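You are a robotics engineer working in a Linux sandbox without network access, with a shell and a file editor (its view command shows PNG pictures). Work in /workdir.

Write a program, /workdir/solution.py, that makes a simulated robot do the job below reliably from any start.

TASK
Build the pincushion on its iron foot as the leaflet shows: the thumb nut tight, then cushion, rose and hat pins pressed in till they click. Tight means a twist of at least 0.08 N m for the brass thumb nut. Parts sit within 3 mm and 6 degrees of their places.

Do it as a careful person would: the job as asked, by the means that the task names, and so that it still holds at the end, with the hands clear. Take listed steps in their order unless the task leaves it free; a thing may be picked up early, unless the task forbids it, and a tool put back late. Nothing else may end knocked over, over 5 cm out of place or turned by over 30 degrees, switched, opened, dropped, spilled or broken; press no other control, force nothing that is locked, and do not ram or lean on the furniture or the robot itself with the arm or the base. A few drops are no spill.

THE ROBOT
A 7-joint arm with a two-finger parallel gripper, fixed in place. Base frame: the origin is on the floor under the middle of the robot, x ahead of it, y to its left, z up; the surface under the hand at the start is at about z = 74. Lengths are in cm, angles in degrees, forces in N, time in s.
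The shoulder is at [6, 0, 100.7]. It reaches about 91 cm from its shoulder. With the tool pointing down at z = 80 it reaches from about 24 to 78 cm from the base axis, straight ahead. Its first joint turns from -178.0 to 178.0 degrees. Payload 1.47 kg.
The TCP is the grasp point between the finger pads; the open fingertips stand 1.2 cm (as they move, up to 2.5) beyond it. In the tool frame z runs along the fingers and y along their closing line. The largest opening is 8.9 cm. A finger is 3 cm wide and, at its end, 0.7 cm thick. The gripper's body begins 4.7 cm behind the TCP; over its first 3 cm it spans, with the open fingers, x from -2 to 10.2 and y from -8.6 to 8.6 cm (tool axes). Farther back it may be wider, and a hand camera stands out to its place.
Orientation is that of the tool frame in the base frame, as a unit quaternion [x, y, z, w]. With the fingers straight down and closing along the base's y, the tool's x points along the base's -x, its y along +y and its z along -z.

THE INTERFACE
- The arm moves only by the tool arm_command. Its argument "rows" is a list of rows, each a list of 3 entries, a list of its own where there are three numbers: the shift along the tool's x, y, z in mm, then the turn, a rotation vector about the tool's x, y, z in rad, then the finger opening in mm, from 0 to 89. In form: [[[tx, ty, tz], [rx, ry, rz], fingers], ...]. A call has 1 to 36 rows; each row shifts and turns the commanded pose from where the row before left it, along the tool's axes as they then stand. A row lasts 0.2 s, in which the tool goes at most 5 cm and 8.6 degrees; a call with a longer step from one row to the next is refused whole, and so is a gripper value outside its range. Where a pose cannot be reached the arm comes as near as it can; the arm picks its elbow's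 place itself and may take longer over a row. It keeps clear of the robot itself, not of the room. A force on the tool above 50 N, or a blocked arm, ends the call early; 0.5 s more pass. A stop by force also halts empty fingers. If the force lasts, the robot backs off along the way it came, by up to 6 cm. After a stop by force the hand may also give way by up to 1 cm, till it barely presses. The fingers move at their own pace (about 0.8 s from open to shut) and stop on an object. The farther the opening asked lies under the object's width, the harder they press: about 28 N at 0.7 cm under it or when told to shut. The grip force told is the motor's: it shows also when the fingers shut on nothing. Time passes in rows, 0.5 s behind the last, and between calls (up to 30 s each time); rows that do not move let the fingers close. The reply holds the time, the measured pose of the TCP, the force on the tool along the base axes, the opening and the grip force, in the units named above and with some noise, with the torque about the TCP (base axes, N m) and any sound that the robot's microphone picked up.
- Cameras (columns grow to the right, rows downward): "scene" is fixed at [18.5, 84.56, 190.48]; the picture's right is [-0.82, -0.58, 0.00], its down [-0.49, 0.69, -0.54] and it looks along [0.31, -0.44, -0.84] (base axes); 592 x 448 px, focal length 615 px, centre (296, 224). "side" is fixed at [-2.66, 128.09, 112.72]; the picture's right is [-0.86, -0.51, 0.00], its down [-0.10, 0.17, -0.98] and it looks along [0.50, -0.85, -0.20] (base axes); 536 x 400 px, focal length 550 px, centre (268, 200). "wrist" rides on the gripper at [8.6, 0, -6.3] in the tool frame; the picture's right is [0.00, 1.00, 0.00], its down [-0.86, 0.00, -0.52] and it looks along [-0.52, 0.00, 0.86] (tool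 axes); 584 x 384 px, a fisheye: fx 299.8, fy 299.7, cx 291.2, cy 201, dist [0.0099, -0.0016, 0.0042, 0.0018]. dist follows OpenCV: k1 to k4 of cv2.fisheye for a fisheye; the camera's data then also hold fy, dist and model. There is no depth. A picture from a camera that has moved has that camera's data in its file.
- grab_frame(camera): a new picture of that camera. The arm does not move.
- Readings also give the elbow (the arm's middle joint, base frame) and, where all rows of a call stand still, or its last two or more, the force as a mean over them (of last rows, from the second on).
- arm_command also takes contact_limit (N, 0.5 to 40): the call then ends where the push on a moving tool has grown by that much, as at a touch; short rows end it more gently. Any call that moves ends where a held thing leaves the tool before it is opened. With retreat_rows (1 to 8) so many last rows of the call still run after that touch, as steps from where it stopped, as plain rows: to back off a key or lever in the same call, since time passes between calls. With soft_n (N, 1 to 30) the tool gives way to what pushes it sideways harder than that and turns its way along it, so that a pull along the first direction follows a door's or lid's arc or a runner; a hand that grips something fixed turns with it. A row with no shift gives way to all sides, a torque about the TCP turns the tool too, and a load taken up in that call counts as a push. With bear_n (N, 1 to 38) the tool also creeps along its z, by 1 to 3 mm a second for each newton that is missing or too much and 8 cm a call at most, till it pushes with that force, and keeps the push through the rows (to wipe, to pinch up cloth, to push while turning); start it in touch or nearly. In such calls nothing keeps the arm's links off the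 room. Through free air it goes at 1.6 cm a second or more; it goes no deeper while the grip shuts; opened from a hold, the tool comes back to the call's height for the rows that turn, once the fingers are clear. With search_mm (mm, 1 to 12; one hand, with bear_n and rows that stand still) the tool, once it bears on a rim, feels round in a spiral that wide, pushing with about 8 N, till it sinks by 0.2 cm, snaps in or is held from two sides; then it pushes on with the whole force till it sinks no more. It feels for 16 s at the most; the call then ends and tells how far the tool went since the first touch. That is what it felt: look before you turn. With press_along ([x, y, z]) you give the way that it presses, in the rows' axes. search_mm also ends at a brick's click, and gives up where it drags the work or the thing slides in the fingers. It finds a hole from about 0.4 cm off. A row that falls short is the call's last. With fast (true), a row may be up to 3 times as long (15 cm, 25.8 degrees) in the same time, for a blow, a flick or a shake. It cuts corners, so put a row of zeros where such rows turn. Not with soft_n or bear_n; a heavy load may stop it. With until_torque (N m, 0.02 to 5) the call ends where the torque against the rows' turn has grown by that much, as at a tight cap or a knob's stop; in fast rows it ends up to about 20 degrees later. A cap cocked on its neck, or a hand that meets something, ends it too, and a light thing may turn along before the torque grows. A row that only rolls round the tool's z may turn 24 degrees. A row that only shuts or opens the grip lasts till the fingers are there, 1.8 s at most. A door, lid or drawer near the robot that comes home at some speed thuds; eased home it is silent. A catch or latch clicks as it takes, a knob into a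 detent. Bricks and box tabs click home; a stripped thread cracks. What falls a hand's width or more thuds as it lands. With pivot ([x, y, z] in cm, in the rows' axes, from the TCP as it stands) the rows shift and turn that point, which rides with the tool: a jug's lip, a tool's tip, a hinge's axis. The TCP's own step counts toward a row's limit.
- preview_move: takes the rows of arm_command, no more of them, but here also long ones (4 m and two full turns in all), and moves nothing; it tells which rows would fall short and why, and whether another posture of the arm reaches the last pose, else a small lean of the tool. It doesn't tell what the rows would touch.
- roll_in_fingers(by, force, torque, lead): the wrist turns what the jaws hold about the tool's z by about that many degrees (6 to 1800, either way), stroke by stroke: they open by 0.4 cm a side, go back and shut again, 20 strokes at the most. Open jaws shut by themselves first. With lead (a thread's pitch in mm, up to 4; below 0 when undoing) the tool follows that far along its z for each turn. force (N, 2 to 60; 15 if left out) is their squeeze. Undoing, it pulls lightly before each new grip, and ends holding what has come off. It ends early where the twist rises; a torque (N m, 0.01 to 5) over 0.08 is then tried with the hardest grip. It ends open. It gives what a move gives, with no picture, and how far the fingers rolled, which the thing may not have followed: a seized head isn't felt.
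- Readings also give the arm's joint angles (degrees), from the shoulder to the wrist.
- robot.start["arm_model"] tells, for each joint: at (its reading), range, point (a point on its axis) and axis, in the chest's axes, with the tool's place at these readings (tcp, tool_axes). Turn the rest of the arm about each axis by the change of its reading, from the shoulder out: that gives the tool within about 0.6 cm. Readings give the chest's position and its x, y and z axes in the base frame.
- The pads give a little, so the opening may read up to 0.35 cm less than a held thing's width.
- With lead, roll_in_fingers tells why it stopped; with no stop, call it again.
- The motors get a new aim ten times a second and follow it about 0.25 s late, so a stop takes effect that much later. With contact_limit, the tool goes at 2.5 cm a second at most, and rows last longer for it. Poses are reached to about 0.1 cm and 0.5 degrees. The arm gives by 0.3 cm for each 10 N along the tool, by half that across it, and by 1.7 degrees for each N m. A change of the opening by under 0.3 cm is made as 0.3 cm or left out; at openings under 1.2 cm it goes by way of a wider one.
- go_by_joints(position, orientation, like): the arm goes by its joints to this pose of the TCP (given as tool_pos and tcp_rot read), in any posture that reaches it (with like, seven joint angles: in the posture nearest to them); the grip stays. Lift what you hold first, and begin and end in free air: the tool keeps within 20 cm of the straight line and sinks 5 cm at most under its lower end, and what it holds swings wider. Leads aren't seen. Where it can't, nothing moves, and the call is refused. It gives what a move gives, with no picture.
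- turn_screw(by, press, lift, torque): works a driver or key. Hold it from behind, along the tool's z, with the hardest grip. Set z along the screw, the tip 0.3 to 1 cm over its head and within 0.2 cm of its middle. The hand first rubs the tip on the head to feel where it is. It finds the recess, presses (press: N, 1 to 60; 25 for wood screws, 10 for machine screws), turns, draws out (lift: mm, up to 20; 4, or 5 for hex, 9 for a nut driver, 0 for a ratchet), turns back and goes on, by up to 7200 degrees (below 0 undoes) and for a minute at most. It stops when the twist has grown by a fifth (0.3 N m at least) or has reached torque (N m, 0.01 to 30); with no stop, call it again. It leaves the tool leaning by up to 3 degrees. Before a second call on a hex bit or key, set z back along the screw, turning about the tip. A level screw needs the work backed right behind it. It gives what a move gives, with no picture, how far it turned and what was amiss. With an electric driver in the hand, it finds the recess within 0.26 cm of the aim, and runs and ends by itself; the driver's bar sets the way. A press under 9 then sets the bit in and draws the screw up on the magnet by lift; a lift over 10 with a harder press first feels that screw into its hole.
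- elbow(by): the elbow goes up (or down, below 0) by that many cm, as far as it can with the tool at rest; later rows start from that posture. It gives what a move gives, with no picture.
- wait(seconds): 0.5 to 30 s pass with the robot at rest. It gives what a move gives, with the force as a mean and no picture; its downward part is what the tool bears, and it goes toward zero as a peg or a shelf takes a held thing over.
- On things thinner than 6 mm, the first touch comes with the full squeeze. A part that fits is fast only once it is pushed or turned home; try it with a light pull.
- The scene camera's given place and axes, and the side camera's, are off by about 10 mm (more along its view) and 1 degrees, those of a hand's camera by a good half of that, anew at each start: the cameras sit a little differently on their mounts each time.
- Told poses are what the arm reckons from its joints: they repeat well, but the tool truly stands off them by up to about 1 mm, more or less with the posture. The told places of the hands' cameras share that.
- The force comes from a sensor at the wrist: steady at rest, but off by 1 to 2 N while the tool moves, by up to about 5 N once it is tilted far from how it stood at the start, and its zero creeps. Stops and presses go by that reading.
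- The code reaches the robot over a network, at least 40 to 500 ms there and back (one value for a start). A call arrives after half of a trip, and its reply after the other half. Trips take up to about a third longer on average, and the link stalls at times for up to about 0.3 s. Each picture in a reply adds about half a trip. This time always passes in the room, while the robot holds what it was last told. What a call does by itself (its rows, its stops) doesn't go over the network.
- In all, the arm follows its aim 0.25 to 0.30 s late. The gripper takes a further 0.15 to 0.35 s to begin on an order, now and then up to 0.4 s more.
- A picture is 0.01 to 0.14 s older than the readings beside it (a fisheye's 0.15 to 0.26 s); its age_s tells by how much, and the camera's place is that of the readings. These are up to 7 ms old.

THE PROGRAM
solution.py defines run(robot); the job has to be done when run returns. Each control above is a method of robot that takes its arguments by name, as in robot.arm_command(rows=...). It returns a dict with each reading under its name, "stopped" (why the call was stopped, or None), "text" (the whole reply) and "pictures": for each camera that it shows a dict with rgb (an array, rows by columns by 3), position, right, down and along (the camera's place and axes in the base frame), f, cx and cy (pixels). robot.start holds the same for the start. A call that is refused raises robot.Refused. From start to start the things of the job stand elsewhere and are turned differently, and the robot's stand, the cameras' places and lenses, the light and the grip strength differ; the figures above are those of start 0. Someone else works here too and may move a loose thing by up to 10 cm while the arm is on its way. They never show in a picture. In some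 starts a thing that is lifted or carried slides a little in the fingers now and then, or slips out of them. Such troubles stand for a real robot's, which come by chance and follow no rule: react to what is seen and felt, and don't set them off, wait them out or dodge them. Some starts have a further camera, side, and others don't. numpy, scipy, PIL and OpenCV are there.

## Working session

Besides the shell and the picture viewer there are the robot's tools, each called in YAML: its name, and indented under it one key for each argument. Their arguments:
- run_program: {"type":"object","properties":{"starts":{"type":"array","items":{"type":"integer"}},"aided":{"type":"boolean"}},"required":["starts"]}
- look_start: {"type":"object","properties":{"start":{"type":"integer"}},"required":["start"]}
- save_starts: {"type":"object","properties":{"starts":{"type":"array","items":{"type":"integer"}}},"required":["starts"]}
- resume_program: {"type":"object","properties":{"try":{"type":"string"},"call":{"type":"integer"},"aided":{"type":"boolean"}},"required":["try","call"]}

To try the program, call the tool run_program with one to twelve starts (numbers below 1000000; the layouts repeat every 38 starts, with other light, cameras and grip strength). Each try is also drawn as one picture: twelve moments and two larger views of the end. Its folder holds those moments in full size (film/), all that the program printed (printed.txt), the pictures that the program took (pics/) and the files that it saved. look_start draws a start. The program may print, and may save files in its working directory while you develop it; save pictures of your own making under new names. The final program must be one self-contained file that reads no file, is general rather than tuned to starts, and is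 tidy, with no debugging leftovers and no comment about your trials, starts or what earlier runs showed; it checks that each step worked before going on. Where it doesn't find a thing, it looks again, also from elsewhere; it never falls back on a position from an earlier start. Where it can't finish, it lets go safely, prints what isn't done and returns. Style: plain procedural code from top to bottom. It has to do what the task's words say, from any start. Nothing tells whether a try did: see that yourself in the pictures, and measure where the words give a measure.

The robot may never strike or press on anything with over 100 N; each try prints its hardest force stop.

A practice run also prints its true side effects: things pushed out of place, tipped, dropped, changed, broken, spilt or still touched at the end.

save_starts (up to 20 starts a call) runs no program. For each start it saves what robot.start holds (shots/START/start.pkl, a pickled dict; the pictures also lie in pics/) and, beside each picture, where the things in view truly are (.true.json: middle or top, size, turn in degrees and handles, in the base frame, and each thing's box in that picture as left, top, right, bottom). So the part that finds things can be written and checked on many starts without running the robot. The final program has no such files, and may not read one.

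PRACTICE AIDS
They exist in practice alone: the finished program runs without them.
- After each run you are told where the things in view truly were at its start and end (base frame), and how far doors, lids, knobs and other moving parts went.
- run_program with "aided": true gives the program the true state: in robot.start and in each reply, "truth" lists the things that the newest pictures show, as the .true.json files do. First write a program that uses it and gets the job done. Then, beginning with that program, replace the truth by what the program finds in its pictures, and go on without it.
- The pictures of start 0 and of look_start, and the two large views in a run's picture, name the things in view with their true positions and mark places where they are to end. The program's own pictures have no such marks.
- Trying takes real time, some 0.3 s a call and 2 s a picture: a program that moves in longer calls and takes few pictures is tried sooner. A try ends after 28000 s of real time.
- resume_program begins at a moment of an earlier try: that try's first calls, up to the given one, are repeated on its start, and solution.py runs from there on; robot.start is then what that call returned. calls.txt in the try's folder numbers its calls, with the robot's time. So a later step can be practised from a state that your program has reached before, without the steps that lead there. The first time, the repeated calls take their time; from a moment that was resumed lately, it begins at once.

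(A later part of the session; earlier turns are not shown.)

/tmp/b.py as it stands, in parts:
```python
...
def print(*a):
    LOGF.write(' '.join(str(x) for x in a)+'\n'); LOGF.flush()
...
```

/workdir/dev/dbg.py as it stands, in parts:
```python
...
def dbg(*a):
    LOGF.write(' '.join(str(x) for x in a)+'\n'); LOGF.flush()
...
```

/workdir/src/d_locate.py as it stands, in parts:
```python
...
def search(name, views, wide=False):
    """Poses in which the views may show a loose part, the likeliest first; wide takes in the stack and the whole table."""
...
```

```bash
cd /workdir && cat src/a_arm.py src/c_room.py
```

```text
"""Build the pincushion on its iron foot.

The hand's camera finds the board, with the foot in its middle, and the loose parts, by matching their turned profiles to
pictures from several sides. Each part is then picked up, felt onto the rod or into its hole, made fast and looked at again.
Lengths are in cm, angles in degrees. A tool pose is a position p and a matrix R whose columns are the tool's axes.
"""
from contextlib import suppress

import cv2
import numpy as np
from scipy.spatial.transform import Rotation

EX, EY, EZ = np.eye(3)
DOWN = np.diag([-1.0, 1.0, -1.0])   # tool axes with the fingers straight down
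TABLE = 74.0                        # height of the table top
BOARD = (12.5, 28.0, 1.1)           # half depth, half length and thickness of the project board
ROD = 13.2                          # height of the rod's tip over the board
HOLDERS = ((-5.5, -19.5), (-5.5, -24.3), (-7.0, 21.0))   # the stubs on the board, from its middle
LEAFLET = (21.05, 26.5, 30.0)       # half width, height and lean of the leaflet
DESK = (40.0, 74.0)                 # how far the table reaches from the board's middle, across and along
CLUTTER = ((12, -76, 0), (28, 26, 14))   # middle and half size of the table's corner where other things are kept
WIDE = 8.9                          # largest opening of the fingers

S = {}                              # all that is known of the robot and the scene


# ---------------------------------------------------------------- geometry

def unit(v):
    return v / (np.linalg.norm(v, axis=-1, keepdims=True) + 1e-12)


def turn(axis, degrees):
    """Rotation matrices about the axis, one for each angle."""
    return Rotation.from_rotvec(np.radians(degrees)[..., None] * axis).as_matrix()


def angle(a, b):
    return np.degrees(np.arccos(np.clip((unit(a) * unit(b)).sum(-1), -1, 1)))


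def swing(a, b):
    """The smallest rotation that takes direction a to direction b."""
    return turn(unit(np.cross(a, b) + 1e-9 * across(a)), angle(a, b))


def across(a):
    """Some direction square to a."""
    return unit(np.cross(a, [0.0123, 0.9998, 0.0157]))


def grid(*values):
    return [g.ravel() for g in np.meshgrid(*values, indexing='ij')]


# ---------------------------------------------------------------- the arm

def note(reply):
    """Keep a reply's readings, and count the clicks heard."""
    S['p'] = np.array(reply['tool_pos'], float)
    S['R'] = Rotation.from_quat(reply['tcp_rot']).as_matrix()
    S['q'] = np.array(reply['joint angles'], float)
    S['width'] = reply['width']
    S['clicks'] += 'snap' in str(reply.get('heard', ''))
    return reply


def forward(q):
    """Tool poses, and points and directions of the joint axes, for rows of joint angles."""
    arm = S['arm']
    R, t = np.tile(np.eye(3), (len(q), 1, 1)), np.tile(S['chest'], (len(q), 1))
    points, axes = [], []
    for j in range(7):
        point, axis = np.array(arm['point'][j]), unit(np.array(arm['axis'][j]))
        points.append(R @ point + t)
        axes.append(R @ axis)
        R = R @ turn(axis, q[:, j] - arm['at'][j])
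        t = points[-1] - R @ point
    return R @ arm['tcp'] + t, R @ np.transpose(arm['tool_axes']), np.stack(points, 1), np.stack(axes, 1)


def inverse(p, R, margin=8):
    """Elbow-up joint angles for tool poses, and which of them are in reach by this margin with the forearm clear."""
    p, R = p.reshape(-1, 3), R.reshape(-1, 3, 3)
    low, high = np.transpose(S['arm']['range'])
    wrist = p - 24 * R[:, :, 2] - S['chest'] - S['arm']['point'][0]
    q = np.tile([0.0, 15, 0, 85, 0, 70, 0], (len(p), 1))
    q[:, 0] = np.degrees(np.arctan2(wrist[:, 1], wrist[:, 0]))
    rest = np.swapaxes(forward(q)[1], 1, 2) @ R
    q[:, 6] = np.degrees(np.arctan2(rest[:, 1, 0] - rest[:, 0, 1], rest[:, 0, 0] + rest[:, 1, 1]))
    ease = np.array([1, 1, 0.3, 1, 1, 1, 1])[:, None]
    for _ in range(24):
        p1, R1, points, axes = forward(q)
        error = np.hstack([p - p1, 25 * Rotation.from_matrix(R @ np.swapaxes(R1, 1, 2)).as_rotvec()])
        J = np.concatenate([np.cross(axes, p1[:, None] - points), 25 * axes], 2)
        step = (J * ease) @ np.linalg.solve(np.swapaxes(J, 1, 2) @ (J * ease) + 2 * np.eye(6), error[..., None])
        step = np.degrees(step[..., 0])
        q += step / np.maximum(1, np.abs(step).max(1, keepdims=True) / 25)
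        q[:, :6] = np.clip(q[:, :6], low[:6] + 5, high[:6] - 5)
    q[:, 6] = (q[:, 6] + 180) % 360 - 180
    forearm = points[:, 5, None] + np.array([0, 0.25, 0.5])[:, None] * (points[:, 3] - points[:, 5])[:, None]
    clear = (points[:, 5, 2] > TABLE + 10.5) & (to_things(forearm).min(1) > 8)
    room = np.min([2 * (q[:, 3] - 18), 155 - q[:, 3], q[:, 5] - 8, 176 - np.abs(q[:, 6])], 0)
    return q, (np.linalg.norm(error, axis=1) < 0.05) & (room > margin) & clear


def strain(q):
    """The cost of postures: of a wrist that is turned far, and of an elbow or a wrist that is nearly straight."""
    straight = np.maximum([48, 36] - q[..., [3, 5]], 0)
    return 0.003 * np.abs(q[..., 6]) + 0.006 * np.abs(q[..., 4]) + (straight ** 2).sum(-1) / 500


def rows_through(poses, step):
    """Rows that lead from the present pose through the given ones."""
    rows, p, R = [], S['p'], S['R']
    for p1, R1 in poses:
        spin = Rotation.from_matrix(R.T @ R1).as_rotvec()
        n = int(np.ceil(max(np.linalg.norm(p1 - p) / step, np.degrees(np.linalg.norm(spin)) / 8.3) - 1e-6))
        for i in range(n):
            axes = R @ Rotation.from_rotvec(spin * i / n).as_matrix()
            rows.append([(10 * (p1 - p) @ axes / n).tolist(), (spin / n).tolist(), 10 * S['opening']])
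        p, R = p1, R1
    return rows


def rest_rows(n):
    return [[[0, 0, 0], [0, 0, 0], 10 * S['opening']]] * n


def send(robot, rows, **options):
    """Run the rows; True if nothing stopped them."""
    for i in range(0, len(rows), 36):
        if note(robot.arm_command(rows=rows[i:i + 36], **options))['stopped']:
            return False
    return True


def move(robot, p, R=None, step=3.0, rest=0, **options):
    """Go straight to a pose, by this step a row; True if nothing stopped the tool."""
    return send(robot, rows_through([(p, S['R'] if R is None else R)], step) + rest_rows(rest), **options)


def set_fingers(robot, opening):
    S['opening'] = float(np.clip(opening, 0, WIDE))
    send(robot, rest_rows(2))


# ---------------------------------------------------------------- keeping clear of things

def fingertip(width):
    """How far the fingertips stand beyond the TCP at this opening."""
    return float(np.sqrt(5.5 ** 2 - (width / 2 - 0.9) ** 2) - 3.0)


def hand_balls(width):
    """The hand as balls (x, y, z, radius) in the tool frame."""
    finger = [(x, y, 0, 0) for x in (-1.5, 0, 1.5) for y in (0, 0.7)]
    finger += [(x, 0.37, back, 0.37) for x in (-1.15, -0.58, 0, 0.58, 1.15) for back in (0.37, 1.0, 1.7)]
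    finger += [(x, 0.6, back, 0.6) for x in (-0.95, 0, 0.95) for back in (2.4, 3.3)]
    finger += [(x, y, back, r) for x in (-0.5, 0.5) for y, back, r in ((1.3, 4.4, 1.2), (2.5, 5.8, 1.7), (2.6, 7.6, 1.8))]
    balls = [(x, side * (width / 2 + y), fingertip(width) - back, r) for x, y, back, r in finger for side in (-1, 1)]
    balls += [(x, y, -5.45, 0.8) for x in (-1.2, -0.6, 0, 0.6, 1.2) for y in (-3, -2, -1, 0, 1, 2, 3)]
    balls += [(0, y, -7.2, 2.5) for y in (-3, 0, 3)]
    balls += [(0, y, z, 4.3) for y in (-1.5, 1.5) for z in (-10.5, -14)]
    balls += [(-4, y, z, 2.6) for y in (-1.5, 1.5) for z in (-8.8, -11)]
    balls += [(8.9, 0, -6.8, 2.7), (7.4, 0, -9.5, 1.6), (6, 0, -11.3, 1.6), (4.6, 0, -13, 1.6)]
    balls += [(0, 0, z, 6.0) for z in (-19, -23, -27)]
    return np.array(balls)


def to_box(X, middle, half):
    d = np.abs(X - np.float32(middle)) - np.float32(half)
    return np.linalg.norm(np.maximum(d, 0), axis=-1) + np.minimum(d.max(-1), 0)


def to_cylinder(X, middle, axis, radius, half):
    d = X - np.float32(middle)
    h = d @ np.float32(axis)
    side, end = np.sqrt(np.maximum((d * d).sum(-1) - h * h, 0)) - radius, np.abs(h) - half
    return np.hypot(np.maximum(side, 0), np.maximum(end, 0)) + np.minimum(np.maximum(side, end), 0)


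def to_ground(X):
    """Distance of points from the table and the board."""
    local = (X - np.float32(S['board'])) @ np.float32(S['board axes'])
    return np.minimum(local[..., 2] + BOARD[2], to_box(local, (0, 0, -BOARD[2]), BOARD))


def to_leaflet(X):
    local = (X - np.float32(S['leaflet'])) @ np.float32(S['leaflet axes'])
    lean = np.radians(LEAFLET[2])
    d = np.stack([local[..., 2] * np.sin(lean) - local[..., 0] * np.cos(lean),
                  np.abs(local[..., 1]) - S['leaflet reach'], local[..., 2] - LEAFLET[1]], -1)
    return np.linalg.norm(np.maximum(d, 0), axis=-1) + np.minimum(d.max(-1), 0)


def to_things(X, but=()):
    """Distance of points from the foot, the leaflet, the table's far end and all parts but the named ones."""
    local = (X - np.float32(S['board'])) @ np.float32(S['board axes'])
    d = np.minimum(to_box(local, (0, 0, 0), (4.25, 4.25, 1.8)), to_box(np.abs(local), (3.8, 3.8, 0), (1.3, 1.3, 0.9)))
    d = np.min([d, to_leaflet(X), to_box(local, *CLUTTER), local[..., 1] + DESK[1]], 0)
    for x, y, radius, height in [(0, 0, 3.55, 2.4), (0, 0, 2.9, 3.0)] + [stub + (0.75, 1.45) for stub in HOLDERS]:
        d = np.minimum(d, to_cylinder(local, (x, y, 0), EZ, radius, height))
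    if 'rod' not in but:
        d = np.minimum(d, to_cylinder(X, S['rod'] - ROD / 2 * EZ, EZ, 0.4, ROD / 2))
    for name, (middle, axis) in S['poses'].items():
        if name not in but:
            d = np.minimum(d, to_cylinder(X, middle, axis, *size_of(name)))
    return d


def clearance(p, R, balls, but=()):
    """For each tool pose, the least gap between the balls and the ground, and between them and the things."""
    X = np.float32(p.reshape(-1, 1, 3) + balls[:, :3] @ np.swapaxes(R.reshape(-1, 3, 3), 1, 2))
    return (to_ground(X) - balls[:, 3]).min(1), (to_things(X, but) - balls[:, 3]).min(1)


def route(p, R):
    """The lowest way of the hand to a pose that is well clear of everything, as poses; None if there is none."""
    goal = inverse(p, R)[0]
    balls = np.vstack([hand_balls(S['width']), hand_balls(S['opening']), S['load']])
    ends = np.array(clearance(np.array([S['p'], p]), np.array([S['R'], R]), balls))
    n = int(2 + max(np.abs(goal[0] - S['q']).max() / 6, np.linalg.norm(p - S['p']) / 3))
    t = np.linspace(0, 1, n)[:, None]
    axes = forward(S['q'] + t * (goal - S['q']))[1]
    axes[0], axes[-1] = S['R'], R
    turns = np.concatenate([[S['R']] * 9, axes, [R] * 9])
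    outward = unit((np.array([S['p'], p]) + np.array([S['R'], R]) @ [3, 0, -8] - S['rod']) * [1, 1, 0])
    for back, aside, height in zip(*grid([0, 5, 13], [0, 5], [0, 10, 13, 16, 20, 25, 31])):
        a, b = np.maximum([S['p'], p] + aside * outward - back * EX, [-np.inf, -np.inf, TABLE + height])
        places = np.vstack([np.linspace(S['p'], a, 9), a + t * (b - a), np.linspace(b, p, 9)])
        away = np.linalg.norm(places[:, None] - [S['p'], p], axis=2)
        gaps = clearance(places, turns, balls)
        clear = (gaps[0] > np.minimum(4.8, (ends[0] - 0.3 + 0.5 * away).min(1))).all()
        clear &= (gaps[1] > np.minimum(1.6, (np.minimum(ends[1], 0.5) - 0.1 + 0.15 * away).min(1))).all()
        if clear and inverse(places, turns, 0)[1][np.r_[away[:9, 0] > 4, [True] * (n + 9)]].all():
            return [(a, S['R'])] + list(zip(a + t * (b - a), axes))[1:] + [(p, R)]
    return None


def waiting_pose():
    """A tool pose high over the table, between the robot and the board."""
    return S['board'] * [0.75, 0.75, 0] + (TABLE + 32) * EZ, turn(EZ, 90.0) @ DOWN


def settle_arm(robot, p, R):
    """Go by joints to a pose in free air, so that the arm takes its elbow-up posture."""
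    quaternion, like = Rotation.from_matrix(R).as_quat(), inverse(p, R)[0][0]
    with suppress(robot.Refused):
        note(robot.go_by_joints(position=p.tolist(), orientation=quaternion.tolist(), like=like.tolist()))


def regroup(robot):
    """Lift the hand gently over the work and take it to the waiting pose."""
    p, R = waiting_pose()
    over = S['p'] + max(TABLE + 27 - S['p'][2], 0) * EZ
    if all(move(robot, goal, step=0.5, contact_limit=5) for goal in (over, p)) and S['p'][2] > TABLE + 26:
        settle_arm(robot, p, R)


def travel(robot, p, R):
    """Take the hand to a pose, keeping the elbow up; True on arrival."""
    goal, reached = inverse(p, R)
    for attempt in range(3 * reached[0]):
        twisted = np.abs(inverse(S['p'], S['R'])[0][0] - S['q'])[[0, 2, 4]].max() > 85
        if twisted or attempt == 2:
            regroup(robot)
        poses = route(p, R)
        if poses and not send(robot, rows_through(poses, 3.2) + rest_rows(3)):
            return False
        if np.linalg.norm(S['p'] - p) < 0.6 and angle(S['R'].T, R.T).max() < 3:
            elbows = forward(np.vstack([goal, S['q']]))[2][:, 3, 2]
            if elbows[0] - elbows[1] > 1.2:
                with suppress(robot.Refused):
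                    note(robot.elbow(by=float(elbows[0] - elbows[1])))
            return True
    return False


def viewpoints(target, distances, elevations, count):
    """Reachable tool poses that look at the target from well spread directions."""
    bearing, elevation, distance = grid(np.arange(0, 360, 15) + S['dice'].uniform(0, 15), elevations, distances)
    R = turn(EZ, bearing) @ turn(EY, elevation - 59.0) @ DOWN
    look = R @ S['lens axes'][:, 2]
    p = target - distance[:, None] * look - R @ S['lens place']
    ground, things = clearance(p, R, hand_balls(WIDE))
    good = (ground > 4.8) & (things > 2.0)
    good &= to_things(target - look[:, None] * np.arange(4.5, 20, 0.5)[:, None], ['rod']).min(1) > 0.6
    if not good.any():
        return []
    p, R, look, distance = p[good], R[good], look[good], distance[good]
    q, good = inverse(p, R)
    chosen, last = [], S['q']
    while len(chosen) < count and good.any():
        spread = np.min([np.minimum(angle(look, look[k]), 55) for k in chosen], 0) if chosen else 0
        worth = spread - 0.04 * np.abs(q - last).sum(1) - 1.5 * distance - 35 * strain(q)
        chosen.append(np.argmax(np.where(good, worth, -np.inf)))
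        good &= angle(look, look[chosen[-1]]) > 12
        last = q[chosen[-1]]
    chosen.sort(key=lambda k: q[k, 6] * -np.sign(S['q'][6]))
    return [(p[k], R[k]) for k in chosen]
```

```bash
cd /workdir && cat dev/dbg.py dev/drop.py dev/brief.py dev/edit.py; sed -n 1,200p dev/tail.py; ls runs | tail -30
```

```text
import pickle, time
np.set_printoptions(precision=2,suppress=True,linewidth=200)
LOGF=open('dbg.txt','w')
def dbg(*a):
    LOGF.write(' '.join(str(x) for x in a)+'\n'); LOGF.flush()
LOG=[]
_look=look
def look(robot):
    class P:
        def grab_frame(self,**k):
            self.r=robot.grab_frame(**k); return self.r
    pr=P(); v=_look(pr)
    if pr.r.get('truth') is not None:
        S['truth']=pr.r['truth']
    LOG.append(dict({k:x for k,x in v.items() if k not in('rgb','log')},tag=S.get('tag'),truth=pr.r.get('truth'),at=(S['p'],S['R'],S['q']),time=S.get('time'),held=S.get('held'),n=len(LOG)))
    v['n']=len(LOG)-1
    return v
_note=note
def note(r):
    S['time']=r['time_s']; S['reply']=r
    return _note(r)
def dump():
    pickle.dump(dict(views=LOG,S={k:v for k,v in S.items() if k not in('reply','views','drawings')}),open('log.pkl','wb'))
_travel=travel
def travel(robot,p,R):
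    t=S['time']; ok=_travel(robot,p,R)
    q=inverse(p,R)[0][0]
    if not ok or np.abs(S['q']-q).max()>25: dbg('    '*2+'travel',ok,f"t{S['time']:.0f} dt{S['time']-t:.1f}",p,'q',np.round(q).astype(int),'dq',np.round(S['q']-q).astype(int),'e',S['p']-p,S['reply']['stopped'] or '')
    return ok

CHANCE=dict(zip(STEPS,(0.25,0.45,0.25,0.35,0.8,0.45,0.9,0.6,0.6)))
_mount=mount
def mount(robot,name):
    rng=S.setdefault('droprng',np.random.default_rng(int(abs(S['board'][0]*1e4+S['board'][1]*1e3))))
    seen=S.setdefault('dropseen',set())
    if name not in seen:
        seen.add(name)
        if rng.random()<CHANCE[name] and line_up(robot,name):
            r=rng.uniform(0.7,1.8) if rng.random()<0.55 else rng.uniform(1.8,5)
            off=r*turn(EZ,rng.uniform(0,360))@EX+rng.uniform(-1,1)*EZ
            if name.startswith('hat'): off=off+2.0*EZ
            move(robot,S['p']+off*EZ,step=0.5); move(robot,S['p']+off*[1,1,0],step=0.5,rest=2,contact_limit=3)
            dbg('      TESTDROP',name,off)
            set_fingers(robot,S['width']+1.2); send(robot,rest_rows(8))
            let_go(robot)
            return True
    return _mount(robot,name)
wrap('fish_out',state); wrap('pinch_pose',None,True)

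wrap('survey_further'); wrap('look_closely',x_find,True)
_measure=measure
def measure(name,views,middle):
    r=_measure(name,views,middle)
    if S.get('tag','').startswith('look_closely'): dbg('  '*DEPTH[0]+'measure',[v['n'] for v in views],middle,r[0],f'{r[1]:.2f}')
    return r
import sys,re,glob
for d in sorted(x for a in sys.argv[1:] for x in glob.glob(a)):
    out=[]; cur=''; pokes=0
    import pickle; B=pickle.load(open(d+'/log.pkl','rb'))['S']['board']
    for l in open(d+'/dbg.txt'):
        s=l.strip(); w=s.split()
        if s.startswith('> do_step'): out.append(cur); cur=f"  {' '.join(w[5:])[:9]}@{w[4]}:"
        elif s.startswith('< survey ') and cur: cur+=' SURVEY'
        elif s.startswith('< find '):
            m=re.search(r'err (\[.*?\]).*tilt (\d+)',s)
            if w[4]!='True': cur+=' NOTFOUND'
            elif m:
                e=max(abs(float(x)) for x in m[1][1:-1].split())
                t=re.search(r'true \[(.*?)\]',s); t=[float(x) for x in t[1].split(',')]
                cur+=(f' at({t[0]-B[0]:.0f},{t[1]-B[1]:.0f},{t[2]-75.1:.0f})' if ' SURVEY' in cur else '')
                cur+=(f' err{e:.1f}' if e>.25 else '')+(f' t{m[2]}' if int(m[2])>3 else '')
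        elif s.startswith('< plan_grasp'):
            if w[4]=='None': cur+=' NOPLAN'
            elif not s.endswith('None)'): cur+=' LEAN'+w[-1][:-1]
        elif s.startswith('< pick_up'): cur+=' pick' if w[4]=='True' else ' NOPICK'
        elif s.startswith('< poke'): pokes+=1
        elif s.startswith('< see_grip'): cur+=' g'+(w[4] if float(w[4])>.35 or float(w[4])==0 else '')
        elif s.startswith('< feed_in'): cur+=f" {'in' if w[4]=='True' else 'NOTIN'}{pokes}"; pokes=0
        elif s.startswith('< survey_further'): cur+=' WIDE'
        elif s.startswith('< look_closely') and w[4]=='False': cur+=' EMPTY'
        elif s.startswith('TESTDROP'): cur+=' DROP'
        elif s.startswith('< fish_out'): cur+=' FISH'
        elif s.startswith('< pinch_pose') and w[4]=='None': cur+=' NOPINCH'
        elif s.startswith('< put_down'): cur+=' PUT'
        elif s.startswith('< line_up') and w[4]=='None': cur+=' NOLINE'
        elif s.startswith('< see_on_stack'): cur+=' seen' if not w[4].startswith('(None') else ' UNSEEN'
        elif s.startswith('< take_from_above'): cur+=' take' if w[4]=='True' else ' NOTAKE'
        elif s.startswith('< screw_down'): cur+=' tight' if w[4]=='True' else ' NOTTIGHT'
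        elif s.startswith('< press '): cur+=' click' if w[-1]!='0' else ' NOCLICK'
        elif s.startswith('< regroup'): cur+=' REGROUP'
        elif s.startswith('travel False'): cur+=' NOWAY'
        elif s.startswith('!'):
            if 'left the tool' in s: cur+=' SLIP'
            elif 'contact_limit' not in s and 'bear_n' not in s and 'roll_in' not in s: cur+=' thud' if s.endswith('thud') else ' !'+s[-60:]
            elif re.search('thud|crack',s): cur+=' THUD'
        elif s.startswith('< do_step') and w[4]!='True': cur+=' FAILED'
    out.append(cur)
    usual=re.compile(r' (pick g( g)? in[2-5] g( click)? seen|pick g( g)? in[2-5] g seen( take (tight )?seen)?( click seen)?)$')
    print(d,open(d+'/printed.txt').read().replace('\n',' '))
    for o in out:
        if o and not usual.fullmatch(o.split(':',1)[1]): print(o[:420])
import re
def sub(f,a,b):
    f='/workdir/'+f; s=open(f).read(); assert a in s,(f,a); open(f,'w').write(s.replace(a,b))
def swap(f,name,new):
    f='/workdir/'+f; s=open(f).read(); i=s.index('def '+name+'('); m=re.search(r'\n\n\n(def |# ---|[A-Z]+ = )',s[i:]); j=i+m.start() if m else len(s)
    open(f,'w').write(s[:i]+new.strip('\n')+(s[j:] if m else '\n'))
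TN={'lace bobbin':'lace bobbin','pearl collar':'pearl collar','green bobbin':'green ribbon bobbin','tart tin':'tart tin','thumb nut':'brass thumb nut','cushion':'velvet cushion','rose':'ivory paper rose','hat pin':'pearl hat pin'}
def tru(name,near):
    c=[t for t in S.get('truth') or [] if t['name']==TN[kind_of(name)]]
    if not c: return ''
    t=min(c,key=lambda t:np.linalg.norm(np.array(t['centre'])-near))
    return f"err {near-np.array(t['centre'])} true {t['centre']} tilt {t.get('tilt')} yaw {t.get('yaw')}"
def fmt(x):
    if isinstance(x,dict): return 'view'
    if isinstance(x,(tuple,list)): return '('+', '.join(fmt(y) for y in x)+')' if len(x)<8 else f'[{len(x)}]'
    if isinstance(x,np.ndarray) and x.shape==(3,3): return f'R(z{x[:,2]},x{x[:,0]})'
    if isinstance(x,float): return f'{x:.2f}'
    return str(x)
DEPTH=[0]
def wrap(fn,extra=None,quiet=False):
    f=globals()[fn]
    def g(*a,**k):
        args=[x for x in a if not hasattr(x,'arm_command')]
        old=S.get('tag'); S['tag']=fn+(':'+args[0] if args and isinstance(args[0],str) else '')
        if not quiet: dbg('  '*DEPTH[0]+f"> {fn} t{S.get('time',0):.0f} call {CALLS[0]}",args[0] if args and isinstance(args[0],str) else '')
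        DEPTH[0]+=1; t0=time.process_time()
        try: r=f(*a,**k)
        finally: DEPTH[0]-=1; S['tag']=old
        dbg('  '*DEPTH[0]+f"< {fn} t{S.get('time',0):.0f} cpu{time.process_time()-t0:.1f}",fmt(r),extra(r,*args) if extra else '')
        return r
    globals()[fn]=g
def state(*a):
    r=S['reply']; return f"p {S['p']} F {r['contact_force']} T {r['wrist_torque']} w {S['width']} clicks {S['clicks']}"
def x_find(r,name): return f"{fmt(S['poses'][name])} {tru(name,S['poses'][name][0])}" if name in S['poses'] else ''
def x_grip(r,name):
    v=LOG[-1]; return f"grip {fmt(S['grip'])} w {S['width']} tilt {angle(v['R']@S['grip'][1],EZ):.1f} {tru(name,v['p']+v['R']@S['grip'][0])}"
_fit=fit
def fit(name,views,pose,*a,**k):
    r=_fit(name,views,pose,*a,**k)
    if S.get('tag','').split(':')[0] in ('see_grip','pick_up','see_on_stack'):
        dbg('  '*DEPTH[0]+'fit',[v.get('n') for v in views],'shift',r[0][:3]-pose[:3],f'turn {angle(r[0][3:],pose[3:]):.1f} support {r[1]:.2f} / {SUPPORT[kind_of(name)][1]}','before:',tru(name,pose[:3])[:24])
        FITS.append(dict(tag=S['tag'],name=name,views=[v.get('n') for v in views],start=pose,got=r,poses=dict(S['poses']),grip=S.get('grip')))
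    return r
FITS=[]; CALLS=[0]
for fn in ('regroup','learn_work_place','survey','do_step','pick_up','line_up','put_down','mount','secure','withdraw'): wrap(fn,(lambda r,*a: '') )
for fn in ('slide_down','press','screw_down','press_from_above','take_from_above'): wrap(fn,state)
for fn in ('poke','close_on','reach_down','let_go'): wrap(fn,state,True)
wrap('find',x_find); wrap('see_grip',x_grip,True); wrap('plan_grasp',None,True); wrap('measure',None,True) if 0 else None
wrap('take_stock',lambda r,*a:' '.join(f"{k}{v[0]}" for k,v in S['poses'].items() if k not in S['done']),True)
wrap('see_on_stack',lambda r,name:(f"seat{r[0]-seat_of(name)} "+tru(name,r[0])) if r[0] is not None else tru(name,seat_of(name)))
wrap('see_skew',None,True); wrap('feed_in',lambda r,name,rim,R:f"offset {S['p']-rim} aim {S['aim']} j7 {S['q'][6]}")
class Spy:
    def __init__(s,r): s.r=r; s.start=r.start; s.Refused=r.Refused
    def __getattr__(s,n):
        f=getattr(s.r,n)
        def g(**k):
            r=f(**k); CALLS[0]+=1
            if n=='elbow': dbg('  '*DEPTH[0]+'elbow',k,f"dt {r['time_s']-S['time']:.1f}",S['q'].round(),'->',np.round(r['joint angles']),np.array(r['tool_pos'])-S['p'])
            if n=='roll_in_fingers' or r.get('heard') or (r.get('stopped') and not S.get('tag','').startswith('poke')):
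                dbg('  '*DEPTH[0]+'!',n,{a:b for a,b in k.items() if a!='rows'},r.get('tool_pos'),'F',r.get('contact_force'),'T',r.get('wrist_torque'),str(r.get('stopped'))[:70],r.get('heard') or '', r['text'][-260:].replace('\n',' | ') if n=='roll_in_fingers' else '')
            return r
        return g
_run=run
def run(robot):
    try: _run(Spy(robot))
    finally:
        S['fits']=FITS; dump()
    print(f"t {S['time']:.0f}")
022_start107
022_start108
022_start109
022_start110
022_start111
023_start110
024_start200
024_start201
024_start202
024_start203
024_start204
024_start205
024_start206
024_start207
024_start208
024_start209
024_start210
024_start211
025_start212
025_start213
025_start214
025_start215
025_start216
025_start217
025_start218
025_start219
025_start220
025_start221
025_start222
025_start223
```

```bash
cd /workdir && d=$(ls -d runs/025_*215*); echo $d; ls $d; sed -n 240,310p $d/dbg.txt | cut -c1-260
```

```text
runs/025_start215
calls.txt
dbg.txt
film
film.png
log.pkl
pics
printed.txt
solution.py
    > see_on_stack t618 call 271 thumb nut
      fit [75, 76, 77] shift [-1.21  0.48 -0.12] turn 0.0 support -0.24 / 0.4 before: err [-15.26  15.11  12.7
      fit [75, 76, 77] shift [-1.18  0.46 -0.82] turn 0.0 support -0.25 / 0.4 before: err [-15.26  15.11  13.4
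    < see_on_stack t630 cpu0.8 (None, (view, view, view)) err [-15.26  15.11  12.78] true [74.8, 12.9, 75.3] tilt 90 yaw -84.0
  < secure t630 cpu0.8 False 
  > find t630 call 278 thumb nut
    > survey t630 call 278 
        travel True t648 dt4.4 [48.5  28.21 96.31] q [  35    5    0  112   -3   59 -143] dq [-35   1  36   0  -5   0   3] e [0.   0.03 0.  ] 
        travel True t651 dt3.3 [49.35 50.13 96.31] q [  51   41    0   60   -4   78 -105] dq [-16   3  29   0 -20   2   9] e [-0.05 -0.04 -0.08] 
    < survey t674 cpu0.7 [9] 
    < take_stock t674 cpu8.7 None cushion[62.5   7.73 76.98] thumb nut[74.95 12.97 75.23] rose[44.18 22.69 75.08] hat pin 1[54.04  3.76 78.37] hat pin 2[54.04  8.55 78.38]
        travel True t703 dt3.8 [73.7  12.05 83.29] q [  9  45   1  76   4  51 152] dq [ 19   4 -28  -1  25   4 -13] e [ 0.03  0.02 -0.01] 
      measure [87, 88, 89, 90] [74.94 12.97 75.23] [74.84 12.96 75.23 -1.   -0.08 -0.  ] 0.60
    < look_closely t703 cpu1.2 True ([74.84 12.96 75.23], [-1.   -0.08 -0.  ]) err [ 0.04  0.06 -0.07] true [74.8, 12.9, 75.3] tilt 90 yaw -84.0
  < find t703 cpu11.2 True ([74.84 12.96 75.23], [-1.   -0.08 -0.  ]) err [ 0.04  0.06 -0.07] true [74.8, 12.9, 75.3] tilt 90 yaw -84.0
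  < plan_grasp t703 cpu1.0 (([-0.9  -0.    1.79], [ 1.  0. -0.]), [73.92 13.2  76.99], R(z[ 0.01 -0.17 -0.98],x[-1.   -0.08 -0.  ]), 4.05, None) 
  > pick_up t703 call 306 thumb nut
    fit [91] shift [0.03 0.06 0.  ] turn 0.0 support 0.74 / 0.4 before: err [ 0.04  0.06 -0.07] 
    < close_on t728 cpu0.0 True p [73.92 13.2  77.04] F [0.2, 0.1, -0.2] T [0.02, 0.03, -0.02] w 2.48 clicks 0
  < pick_up t730 cpu0.2 True 
  > mount t730 call 316 thumb nut
    > line_up t730 call 316 thumb nut
      elbow {'by': 1.8571479061792502} dt 1.2 [ -17.   70.   39.   61.   43.   98. -119.] -> [ -10.   66.   23.   60.   56.  104. -123.] [ 0.01 -0.02  0.01]
        fit [92] shift [ 0.05  0.08 -0.03] turn 2.7 support 0.54 / 0.4 before: err [ 0.09 -0.02 -0.01] 
        fit [92] shift [0.05 0.08 0.66] turn 2.7 support 0.54 / 0.4 before: err [ 0.09 -0.02 -0.71] 
        fit [92] shift [0.05 0.09 1.36] turn 2.8 support 0.51 / 0.4 before: err [ 0.09 -0.02 -1.41] 
        fit [92] shift [ 0.01 -0.01  0.01] turn 0.0 support 0.51 / 0.4 before: err [ 0.14  0.06 -0.04] 
      < see_grip t738 cpu0.2 0.09 grip ([-0.92  0.    1.82], [ 1.  0. -0.]) w 2.48 tilt 0.6 err [ 0.07  0.01 -0.03] true [59.4, 28.1, 91.2] tilt 1 yaw -113.0
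    < line_up t738 cpu0.6 ([60.46 26.44 89.73], R(z[-0.5   0.87  0.  ],x[0. 0. 1.])) 
    > feed_in t738 call 319 thumb nut
      < poke t744 cpu0.0 -0.27 p [60.66 26.52 90.5 ] F [0.5, -0.7, -0.8] T [0.08, 0.04, -0.02] w 2.48 clicks 0
      < poke t748 cpu0.0 0.49 p [60.27 26.31 90.01] F [0.6, -0.8, -0.6] T [0.12, 0.07, 0.01] w 2.48 clicks 0
    < feed_in t748 cpu0.0 True offset [-0.19 -0.13 -0.22] aim [-0.2  -0.13  0.  ] j7 -124.3
      fit [93] shift [0.08 0.06 0.01] turn 1.4 support 0.52 / 0.4 before: err [ 0.05 -0.01 -0.05] 
      fit [93] shift [0.07 0.07 0.7 ] turn 1.4 support 0.51 / 0.4 before: err [ 0.05 -0.01 -0.75] 
      fit [93] shift [0.07 0.06 1.41] turn 1.4 support 0.48 / 0.4 before: err [ 0.05 -0.01 -1.45] 
      fit [93] shift [ 0.01 -0.02  0.01] turn 0.0 support 0.50 / 0.4 before: err [ 0.13  0.05 -0.04] 
    < see_grip t748 cpu0.2 0.10 grip ([-0.91  0.    1.81], [ 1.  0. -0.]) w 2.48 tilt 0.1 err [ 0.05 -0.01 -0.04] true [59.3, 28.0, 89.2] tilt 0 yaw -113.0
    < let_go t753 cpu0.0 None p [62.41 22.47 93.77] F [0.1, -0.5, -1.1] T [0.15, 0.08, -0.04] w 3.35 clicks 0
  < mount t753 cpu0.8 True 
  > secure t753 call 327 thumb nut
    > see_on_stack t753 call 327 thumb nut
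      fit [94, 95, 96] shift [-0.09 -0.17  0.49] turn 0.0 support 0.50 / 0.4 before: err [ 0.14  0.11 -0.62] 
    < see_on_stack t770 cpu0.8 ([59.45 27.85 88.57], (view, view, view)) seat[-0.09 -0.17  0.49] err [ 0.05 -0.05 -0.13] true [59.4, 27.9, 88.7] tilt 9 yaw -110.0
    > take_from_above t770 call 334 thumb nut
      < reach_down t782 cpu0.1 ([59.51 27.95 91.09], R(z[-0.  0. -1.],x[0.87 0.5  0.  ])) p [59.47 28.01 91.18] F [0.1, -0.2, -0.3] T [0.06, 0.04, -0.02] w 3.52 clicks 0
      < close_on t784 cpu0.0 True p [59.46 28.03 91.2 ] F [0.1, -0.4, -0.4] T [0.08, 0.05, -0.03] w 2.48 clicks 0
    < take_from_above t784 cpu0.1 True p [59.46 28.03 91.2 ] F [0.1, -0.4, -0.4] T [0.08, 0.05, -0.03] w 2.48 clicks 0
    > screw_down t784 call 340 
      < close_on t789 cpu0.0 True p [59.47 27.86 91.36] F [-3.6, -3.2, 4.5] T [0.03, 0.16, 0.02] w 2.48 clicks 0
      ! roll_in_fingers {'by': 1800.0, 'force': 20, 'torque': 0.15, 'lead': 1.25} [58.66, 28.15, 92.01] F [0.2, -0.2, 0.2] T [0.04, 0.05, -0.01] the force on the tool passed its limit at 50 N (the readings are from   [[1.0, 0.0, 0.0], [0.0, 1.0, 0.0], [0.0, 0.
      < close_on t848 cpu0.0 False p [58.66 28.16 92.03] F [0.0, -0.1, 0.3] T [0.03, 0.05, -0.01] w 1.08 clicks 0
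    < screw_down t848 cpu0.0 False p [58.66 28.16 92.03] F [0.0, -0.1, 0.3] T [0.03, 0.05, -0.01] w 1.08 clicks 0
    < let_go t852 cpu0.0 None p [58.61 28.13 98.32] F [0.0, -0.1, -0.3] T [0.05, 0.03, -0.02] w 2.0 clicks 0
    > see_on_stack t852 call 349 thumb nut
      fit [97, 98, 99] shift [-1.55  1.25  0.24] turn 0.0 support 0.52 / 0.4 before: err [ 1.61 -1.15 -0.32] 
      fit [97, 98, 99] shift [-1.56  1.25 -0.46] turn 0.0 support 0.56 / 0.4 before: err [ 1.61 -1.15  0.38] 
    < see_on_stack t864 cpu0.7 (None, (view, view, view)) err [ 1.61 -1.15 -0.32] true [57.9, 29.1, 88.4] tilt 6 yaw 65.0
  < secure t864 cpu1.7 False 
  > find t864 call 356 thumb nut
    > survey t864 call 356 
        travel True t870 dt4.1 [48.57 29.27 96.31] q [  36    7    0  110   -3   60 -136] dq [-29   1  30   0  -5   0   4] e [-0.01  0.01 -0.03] 
        travel True t894 dt4.8 [49.76 50.95 96.31] q [ 51  44   0  54  -4  81 -99] dq [-15   4  31  -2 -23   4   9] e [-0.03  0.05  0.01] 
        travel True t898 dt3.9 [51.38 17.12 96.31] q [  23    2    0  116   -4   61 -111] dq [-25   0  26   0  -1   0   1] e [ 0.1   0.   -0.05] 
    < survey t908 cpu0.6 [9] 
    < take_stock t908 cpu7.3 None cushion[62.51  7.75 76.98] rose[44.2  22.68 75.08] hat pin 1[54.08  3.76 78.4 ] hat pin 2[54.07  8.56 78.41]
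    > survey t908 call 375 
        travel True t927 dt7.9 [56.43 37.91 96.31] q [ 38  35   0  69  -3  78 -63] dq [-17   2  26   0 -16   2   8] e [ 0.02 -0.01  0.01] 
        travel True t932 dt4.5 [48.51 28.53 96.31] q [  35    6    0  111   -3   60 -141] dq [-38   2  40   0  -6   1   4] e [ 0.03 -0.   -0.05] 
        travel True t936 dt3.7 [49.98 51.33 96.31] q [ 51  46   0  50  -4  83 -97] dq [-14   2  29   0 -22   2   9] e [-0.01  0.    0.13] 
    < survey t959 cpu0.6 [9] 
```

```bash
cd /workdir && python3 - <<'E'
import glob,re,numpy as np
for d in sorted(glob.glob('runs/02[0-5]_*')):
    try: L=open(d+'/dbg.txt').read().split('\n')
    except: continue
    for i,l in enumerate(L):
        if '> screw_down' in l:
            pre=[x for x in L[max(0,i-8):i] if '< see_on_stack' in x]
            tk=L[i-1]
            j=i+1; out=[]
            while j<len(L) and '< screw_down' not in L[j]: out.append(L[j]); j+=1
            def P(s):
                m=re.search(r'p \[(.*?)\] F \[(.*?)\]',s); return (np.array([float(x) for x in m[1].split()]),m[2]) if m else (None,None)
            p0,_=P(tk); c=[x for x in out if '< close_on' in x]
            p1,F=P(c[0])
            rolls=[re.search(r"'by': ([\d.]+).*?\} \[(.*?)\].*?T \[.*?\] (.{0,25})",x) for x in out if 'roll_in' in x]
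            m=re.search(r'seat(\[.*?\]).*tilt (\d+)',pre[-1]) if pre else None
            print(d[5:],m[1] if m else '', 't',m[2] if m else '',np.round(p1-p0,2),F,[(round(float(r[1])),round(float(r[2].split(',')[2])-p0[2],2),r[3][:14]) for r in rolls])
E
```

```text
Traceback (most recent call last):
  File "<stdin>", line 17, in <module>
TypeError: 'NoneType' object is not subscriptable
```

```bash
cd /workdir && python3 - <<'E'
import glob,re,numpy as np
for d in sorted(glob.glob('runs/02[0-5]_*')):
    try: L=open(d+'/dbg.txt').read().split('\n')
    except: continue
    for i,l in enumerate(L):
        if '> screw_down' in l:
            pre=[x for x in L[max(0,i-10):i] if '< see_on_stack' in x]
            tk=L[i-1]
            j=i+1; out=[]
            while j<len(L) and '< screw_down' not in L[j]: out.append(L[j]); j+=1
            def P(s):
                m=re.search(r'p \[(.*?)\] F \[(.*?)\]',s); return (np.array([float(x) for x in m[1].split()]),m[2]) if m else (None,None)
            p0,_=P(tk); c=[x for x in out if '< close_on' in x]
            p1,F=P(c[0])
            rolls=[re.search(r"'by': ([\d.]+).*?\} \[(.*?)\] F.*?T \[.*?\] (.{0,25})",x) for x in out if 'roll_in' in x]
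            m=re.search(r'seat(\[.*?\])',pre[-1]) if pre else None
            t=re.search(r'tilt (\d+)',pre[-1]) if pre else None
            print(d[5:],m[1] if m else '', 't',t[1] if t else '',np.round(p1-p0,2),F,[(round(float(r[1])),round(float(r[2].split(',')[2])-p0[2],2),r[3][:14]) for r in rolls if r])
E
```

```text
020_start12 [ 0.04 -0.01  0.69] t 0 [ 0.07  0.1  -0.03] 1.8, 0.1, 2.8 [(1800, np.float64(-0.41), 'None  3, -0.02')]
020_start13 [0.02 0.02 0.74] t 0 [ 0.05  0.04 -0.04] -0.1, 4.0, 2.8 [(1800, np.float64(-0.4), 'None  .0, -0.0')]
020_start6 [ 0.06 -0.    0.68] t 0 [ 0.09  0.07 -0.04] -2.7, -1.7, 4.6 [(1800, np.float64(-0.44), 'None  0.06, 0.')]
020_start8 [-0.02 -0.04  0.68] t 0 [-0.05 -0.11 -0.04] -1.5, -4.5, 3.6 [(1800, np.float64(-0.39), 'None  7, 0.01]')]
021_start14 [ 0.05 -0.03  0.77] t 0 [-0.04 -0.06 -0.03] -0.9, -3.1, 5.1 [(1800, np.float64(-0.25), 'None  .03, 0.0'), (1800, np.float64(-0.6), 'None  .03, 0.0')]
021_start17 [0.   0.05 0.73] t 0 [-0.05 -0.12 -0.05] -4.5, -0.4, 3.5 [(1800, np.float64(-0.49), 'None  02, -0.0')]
021_start19 [-0.04 -0.    0.63] t 0 [-0.03 -0.13 -0.06] -5.3, -3.8, 3.6 [(1800, np.float64(-0.45), 'None   -0.01] ')]
021_start19 [ 0.03  0.02 -0.01] t 0 [ 0.01 -0.06 -0.04] -4.9, -0.9, 5.0 []
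021_start23 [-0.06  0.    0.75] t 0 [ 0.04  0.03 -0.03] -2.0, 2.3, 3.7 [(1800, np.float64(-0.27), 'None  8, -0.01'), (1800, np.float64(-0.56), 'None  3, -0.01')]
021_start24 [ 0.03 -0.03  0.72] t 0 [ 0.08  0.09 -0.03] 0.8, -1.6, 3.4 [(1800, np.float64(-0.27), 'None  .01, -0.')]
021_start26 [-0.02 -0.    0.72] t 0 [ 0.07  0.18 -0.04] 0.8, 4.0, 3.6 [(1800, np.float64(-0.48), 'None  3, -0.01')]
021_start29 [ 0.01 -0.02  0.69] t 0 [ 0.13  0.12 -0.03] 0.5, 3.7, 4.0 [(1800, np.float64(-0.22), 'None  6, 0.1, ')]
021_start30 [0.01 0.01 0.69] t 0 [-0.02 -0.03 -0.02] -2.1, -1.0, 3.7 [(1800, np.float64(-0.45), 'None  02, 0.02')]
021_start32 [-0.03  0.05  0.69] t 0 [ 0.01  0.02 -0.04] -1.7, 2.2, 3.8 [(1800, np.float64(-0.38), 'None  02, 0.01')]
021_start33 [-0.01  0.04  0.72] t 0 [ 0.06  0.09 -0.01] 0.7, 1.6, 3.3 [(1800, np.float64(-0.34), 'None  03, -0.0')]
021_start37 [-0.03 -0.02  0.65] t 0 [ 0.02  0.03 -0.04] 0.7, -0.6, 3.1 [(1800, np.float64(-0.37), 'None  0.01, 0.')]
021_start73 [ 0.03 -0.    0.7 ] t 0 [-0.08 -0.1  -0.01] -2.5, 0.7, 3.2 [(1800, np.float64(-0.34), 'None  0.16, 0.')]
024_start200 [-0.05 -0.03  0.72] t 0 [-0.01 -0.08 -0.02] -1.9, 1.1, 3.1 [(1800, np.float64(-0.32), 'None  03, 0.01')]
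024_start201 [ 0.04 -0.05  0.74] t 0 [ 0.04  0.05 -0.04] -0.2, -2.4, 4.1 [(1800, np.float64(-0.31), 'None  0.14, 0.')]
024_start202 [-0.01 -0.03  0.7 ] t 0 [ 0.04  0.05 -0.03] -0.4, -1.4, 4.5 [(1800, np.float64(-0.24), 'None  2, -0.03')]
024_start203 [ 0.03 -0.01  0.75] t 0 [ 0.01  0.04 -0.04] -0.1, 0.3, 4.0 [(1800, np.float64(-0.31), 'None  04, 0.01')]
024_start204 [-0.    0.02  0.71] t 0 [-0.02 -0.17 -0.04] -5.1, -0.3, 4.2 [(1800, np.float64(-0.38), 'None  .0, 0.0]')]
024_start205 [0.02 0.02 0.69] t 0 [ 0.11  0.09 -0.04] -0.6, 5.0, 3.6 [(1800, np.float64(-0.24), 'None  8, -0.01')]
024_start206 [0.05 0.02 0.69] t 0 [ 0.03  0.12 -0.03] -2.2, 3.4, 3.5 [(1800, np.float64(-0.32), 'None  .02, -0.')]
024_start209 [-0.01  0.04  0.72] t 0 [ 0.04  0.08 -0.06] -0.2, 2.2, 4.5 [(1800, np.float64(-0.21), 'None  , 0.03] '), (1800, np.float64(-0.4), 'None   0.02] |')]Traceback (most recent call last):
  File "<stdin>", line 14, in <module>
IndexError: list index out of range
```

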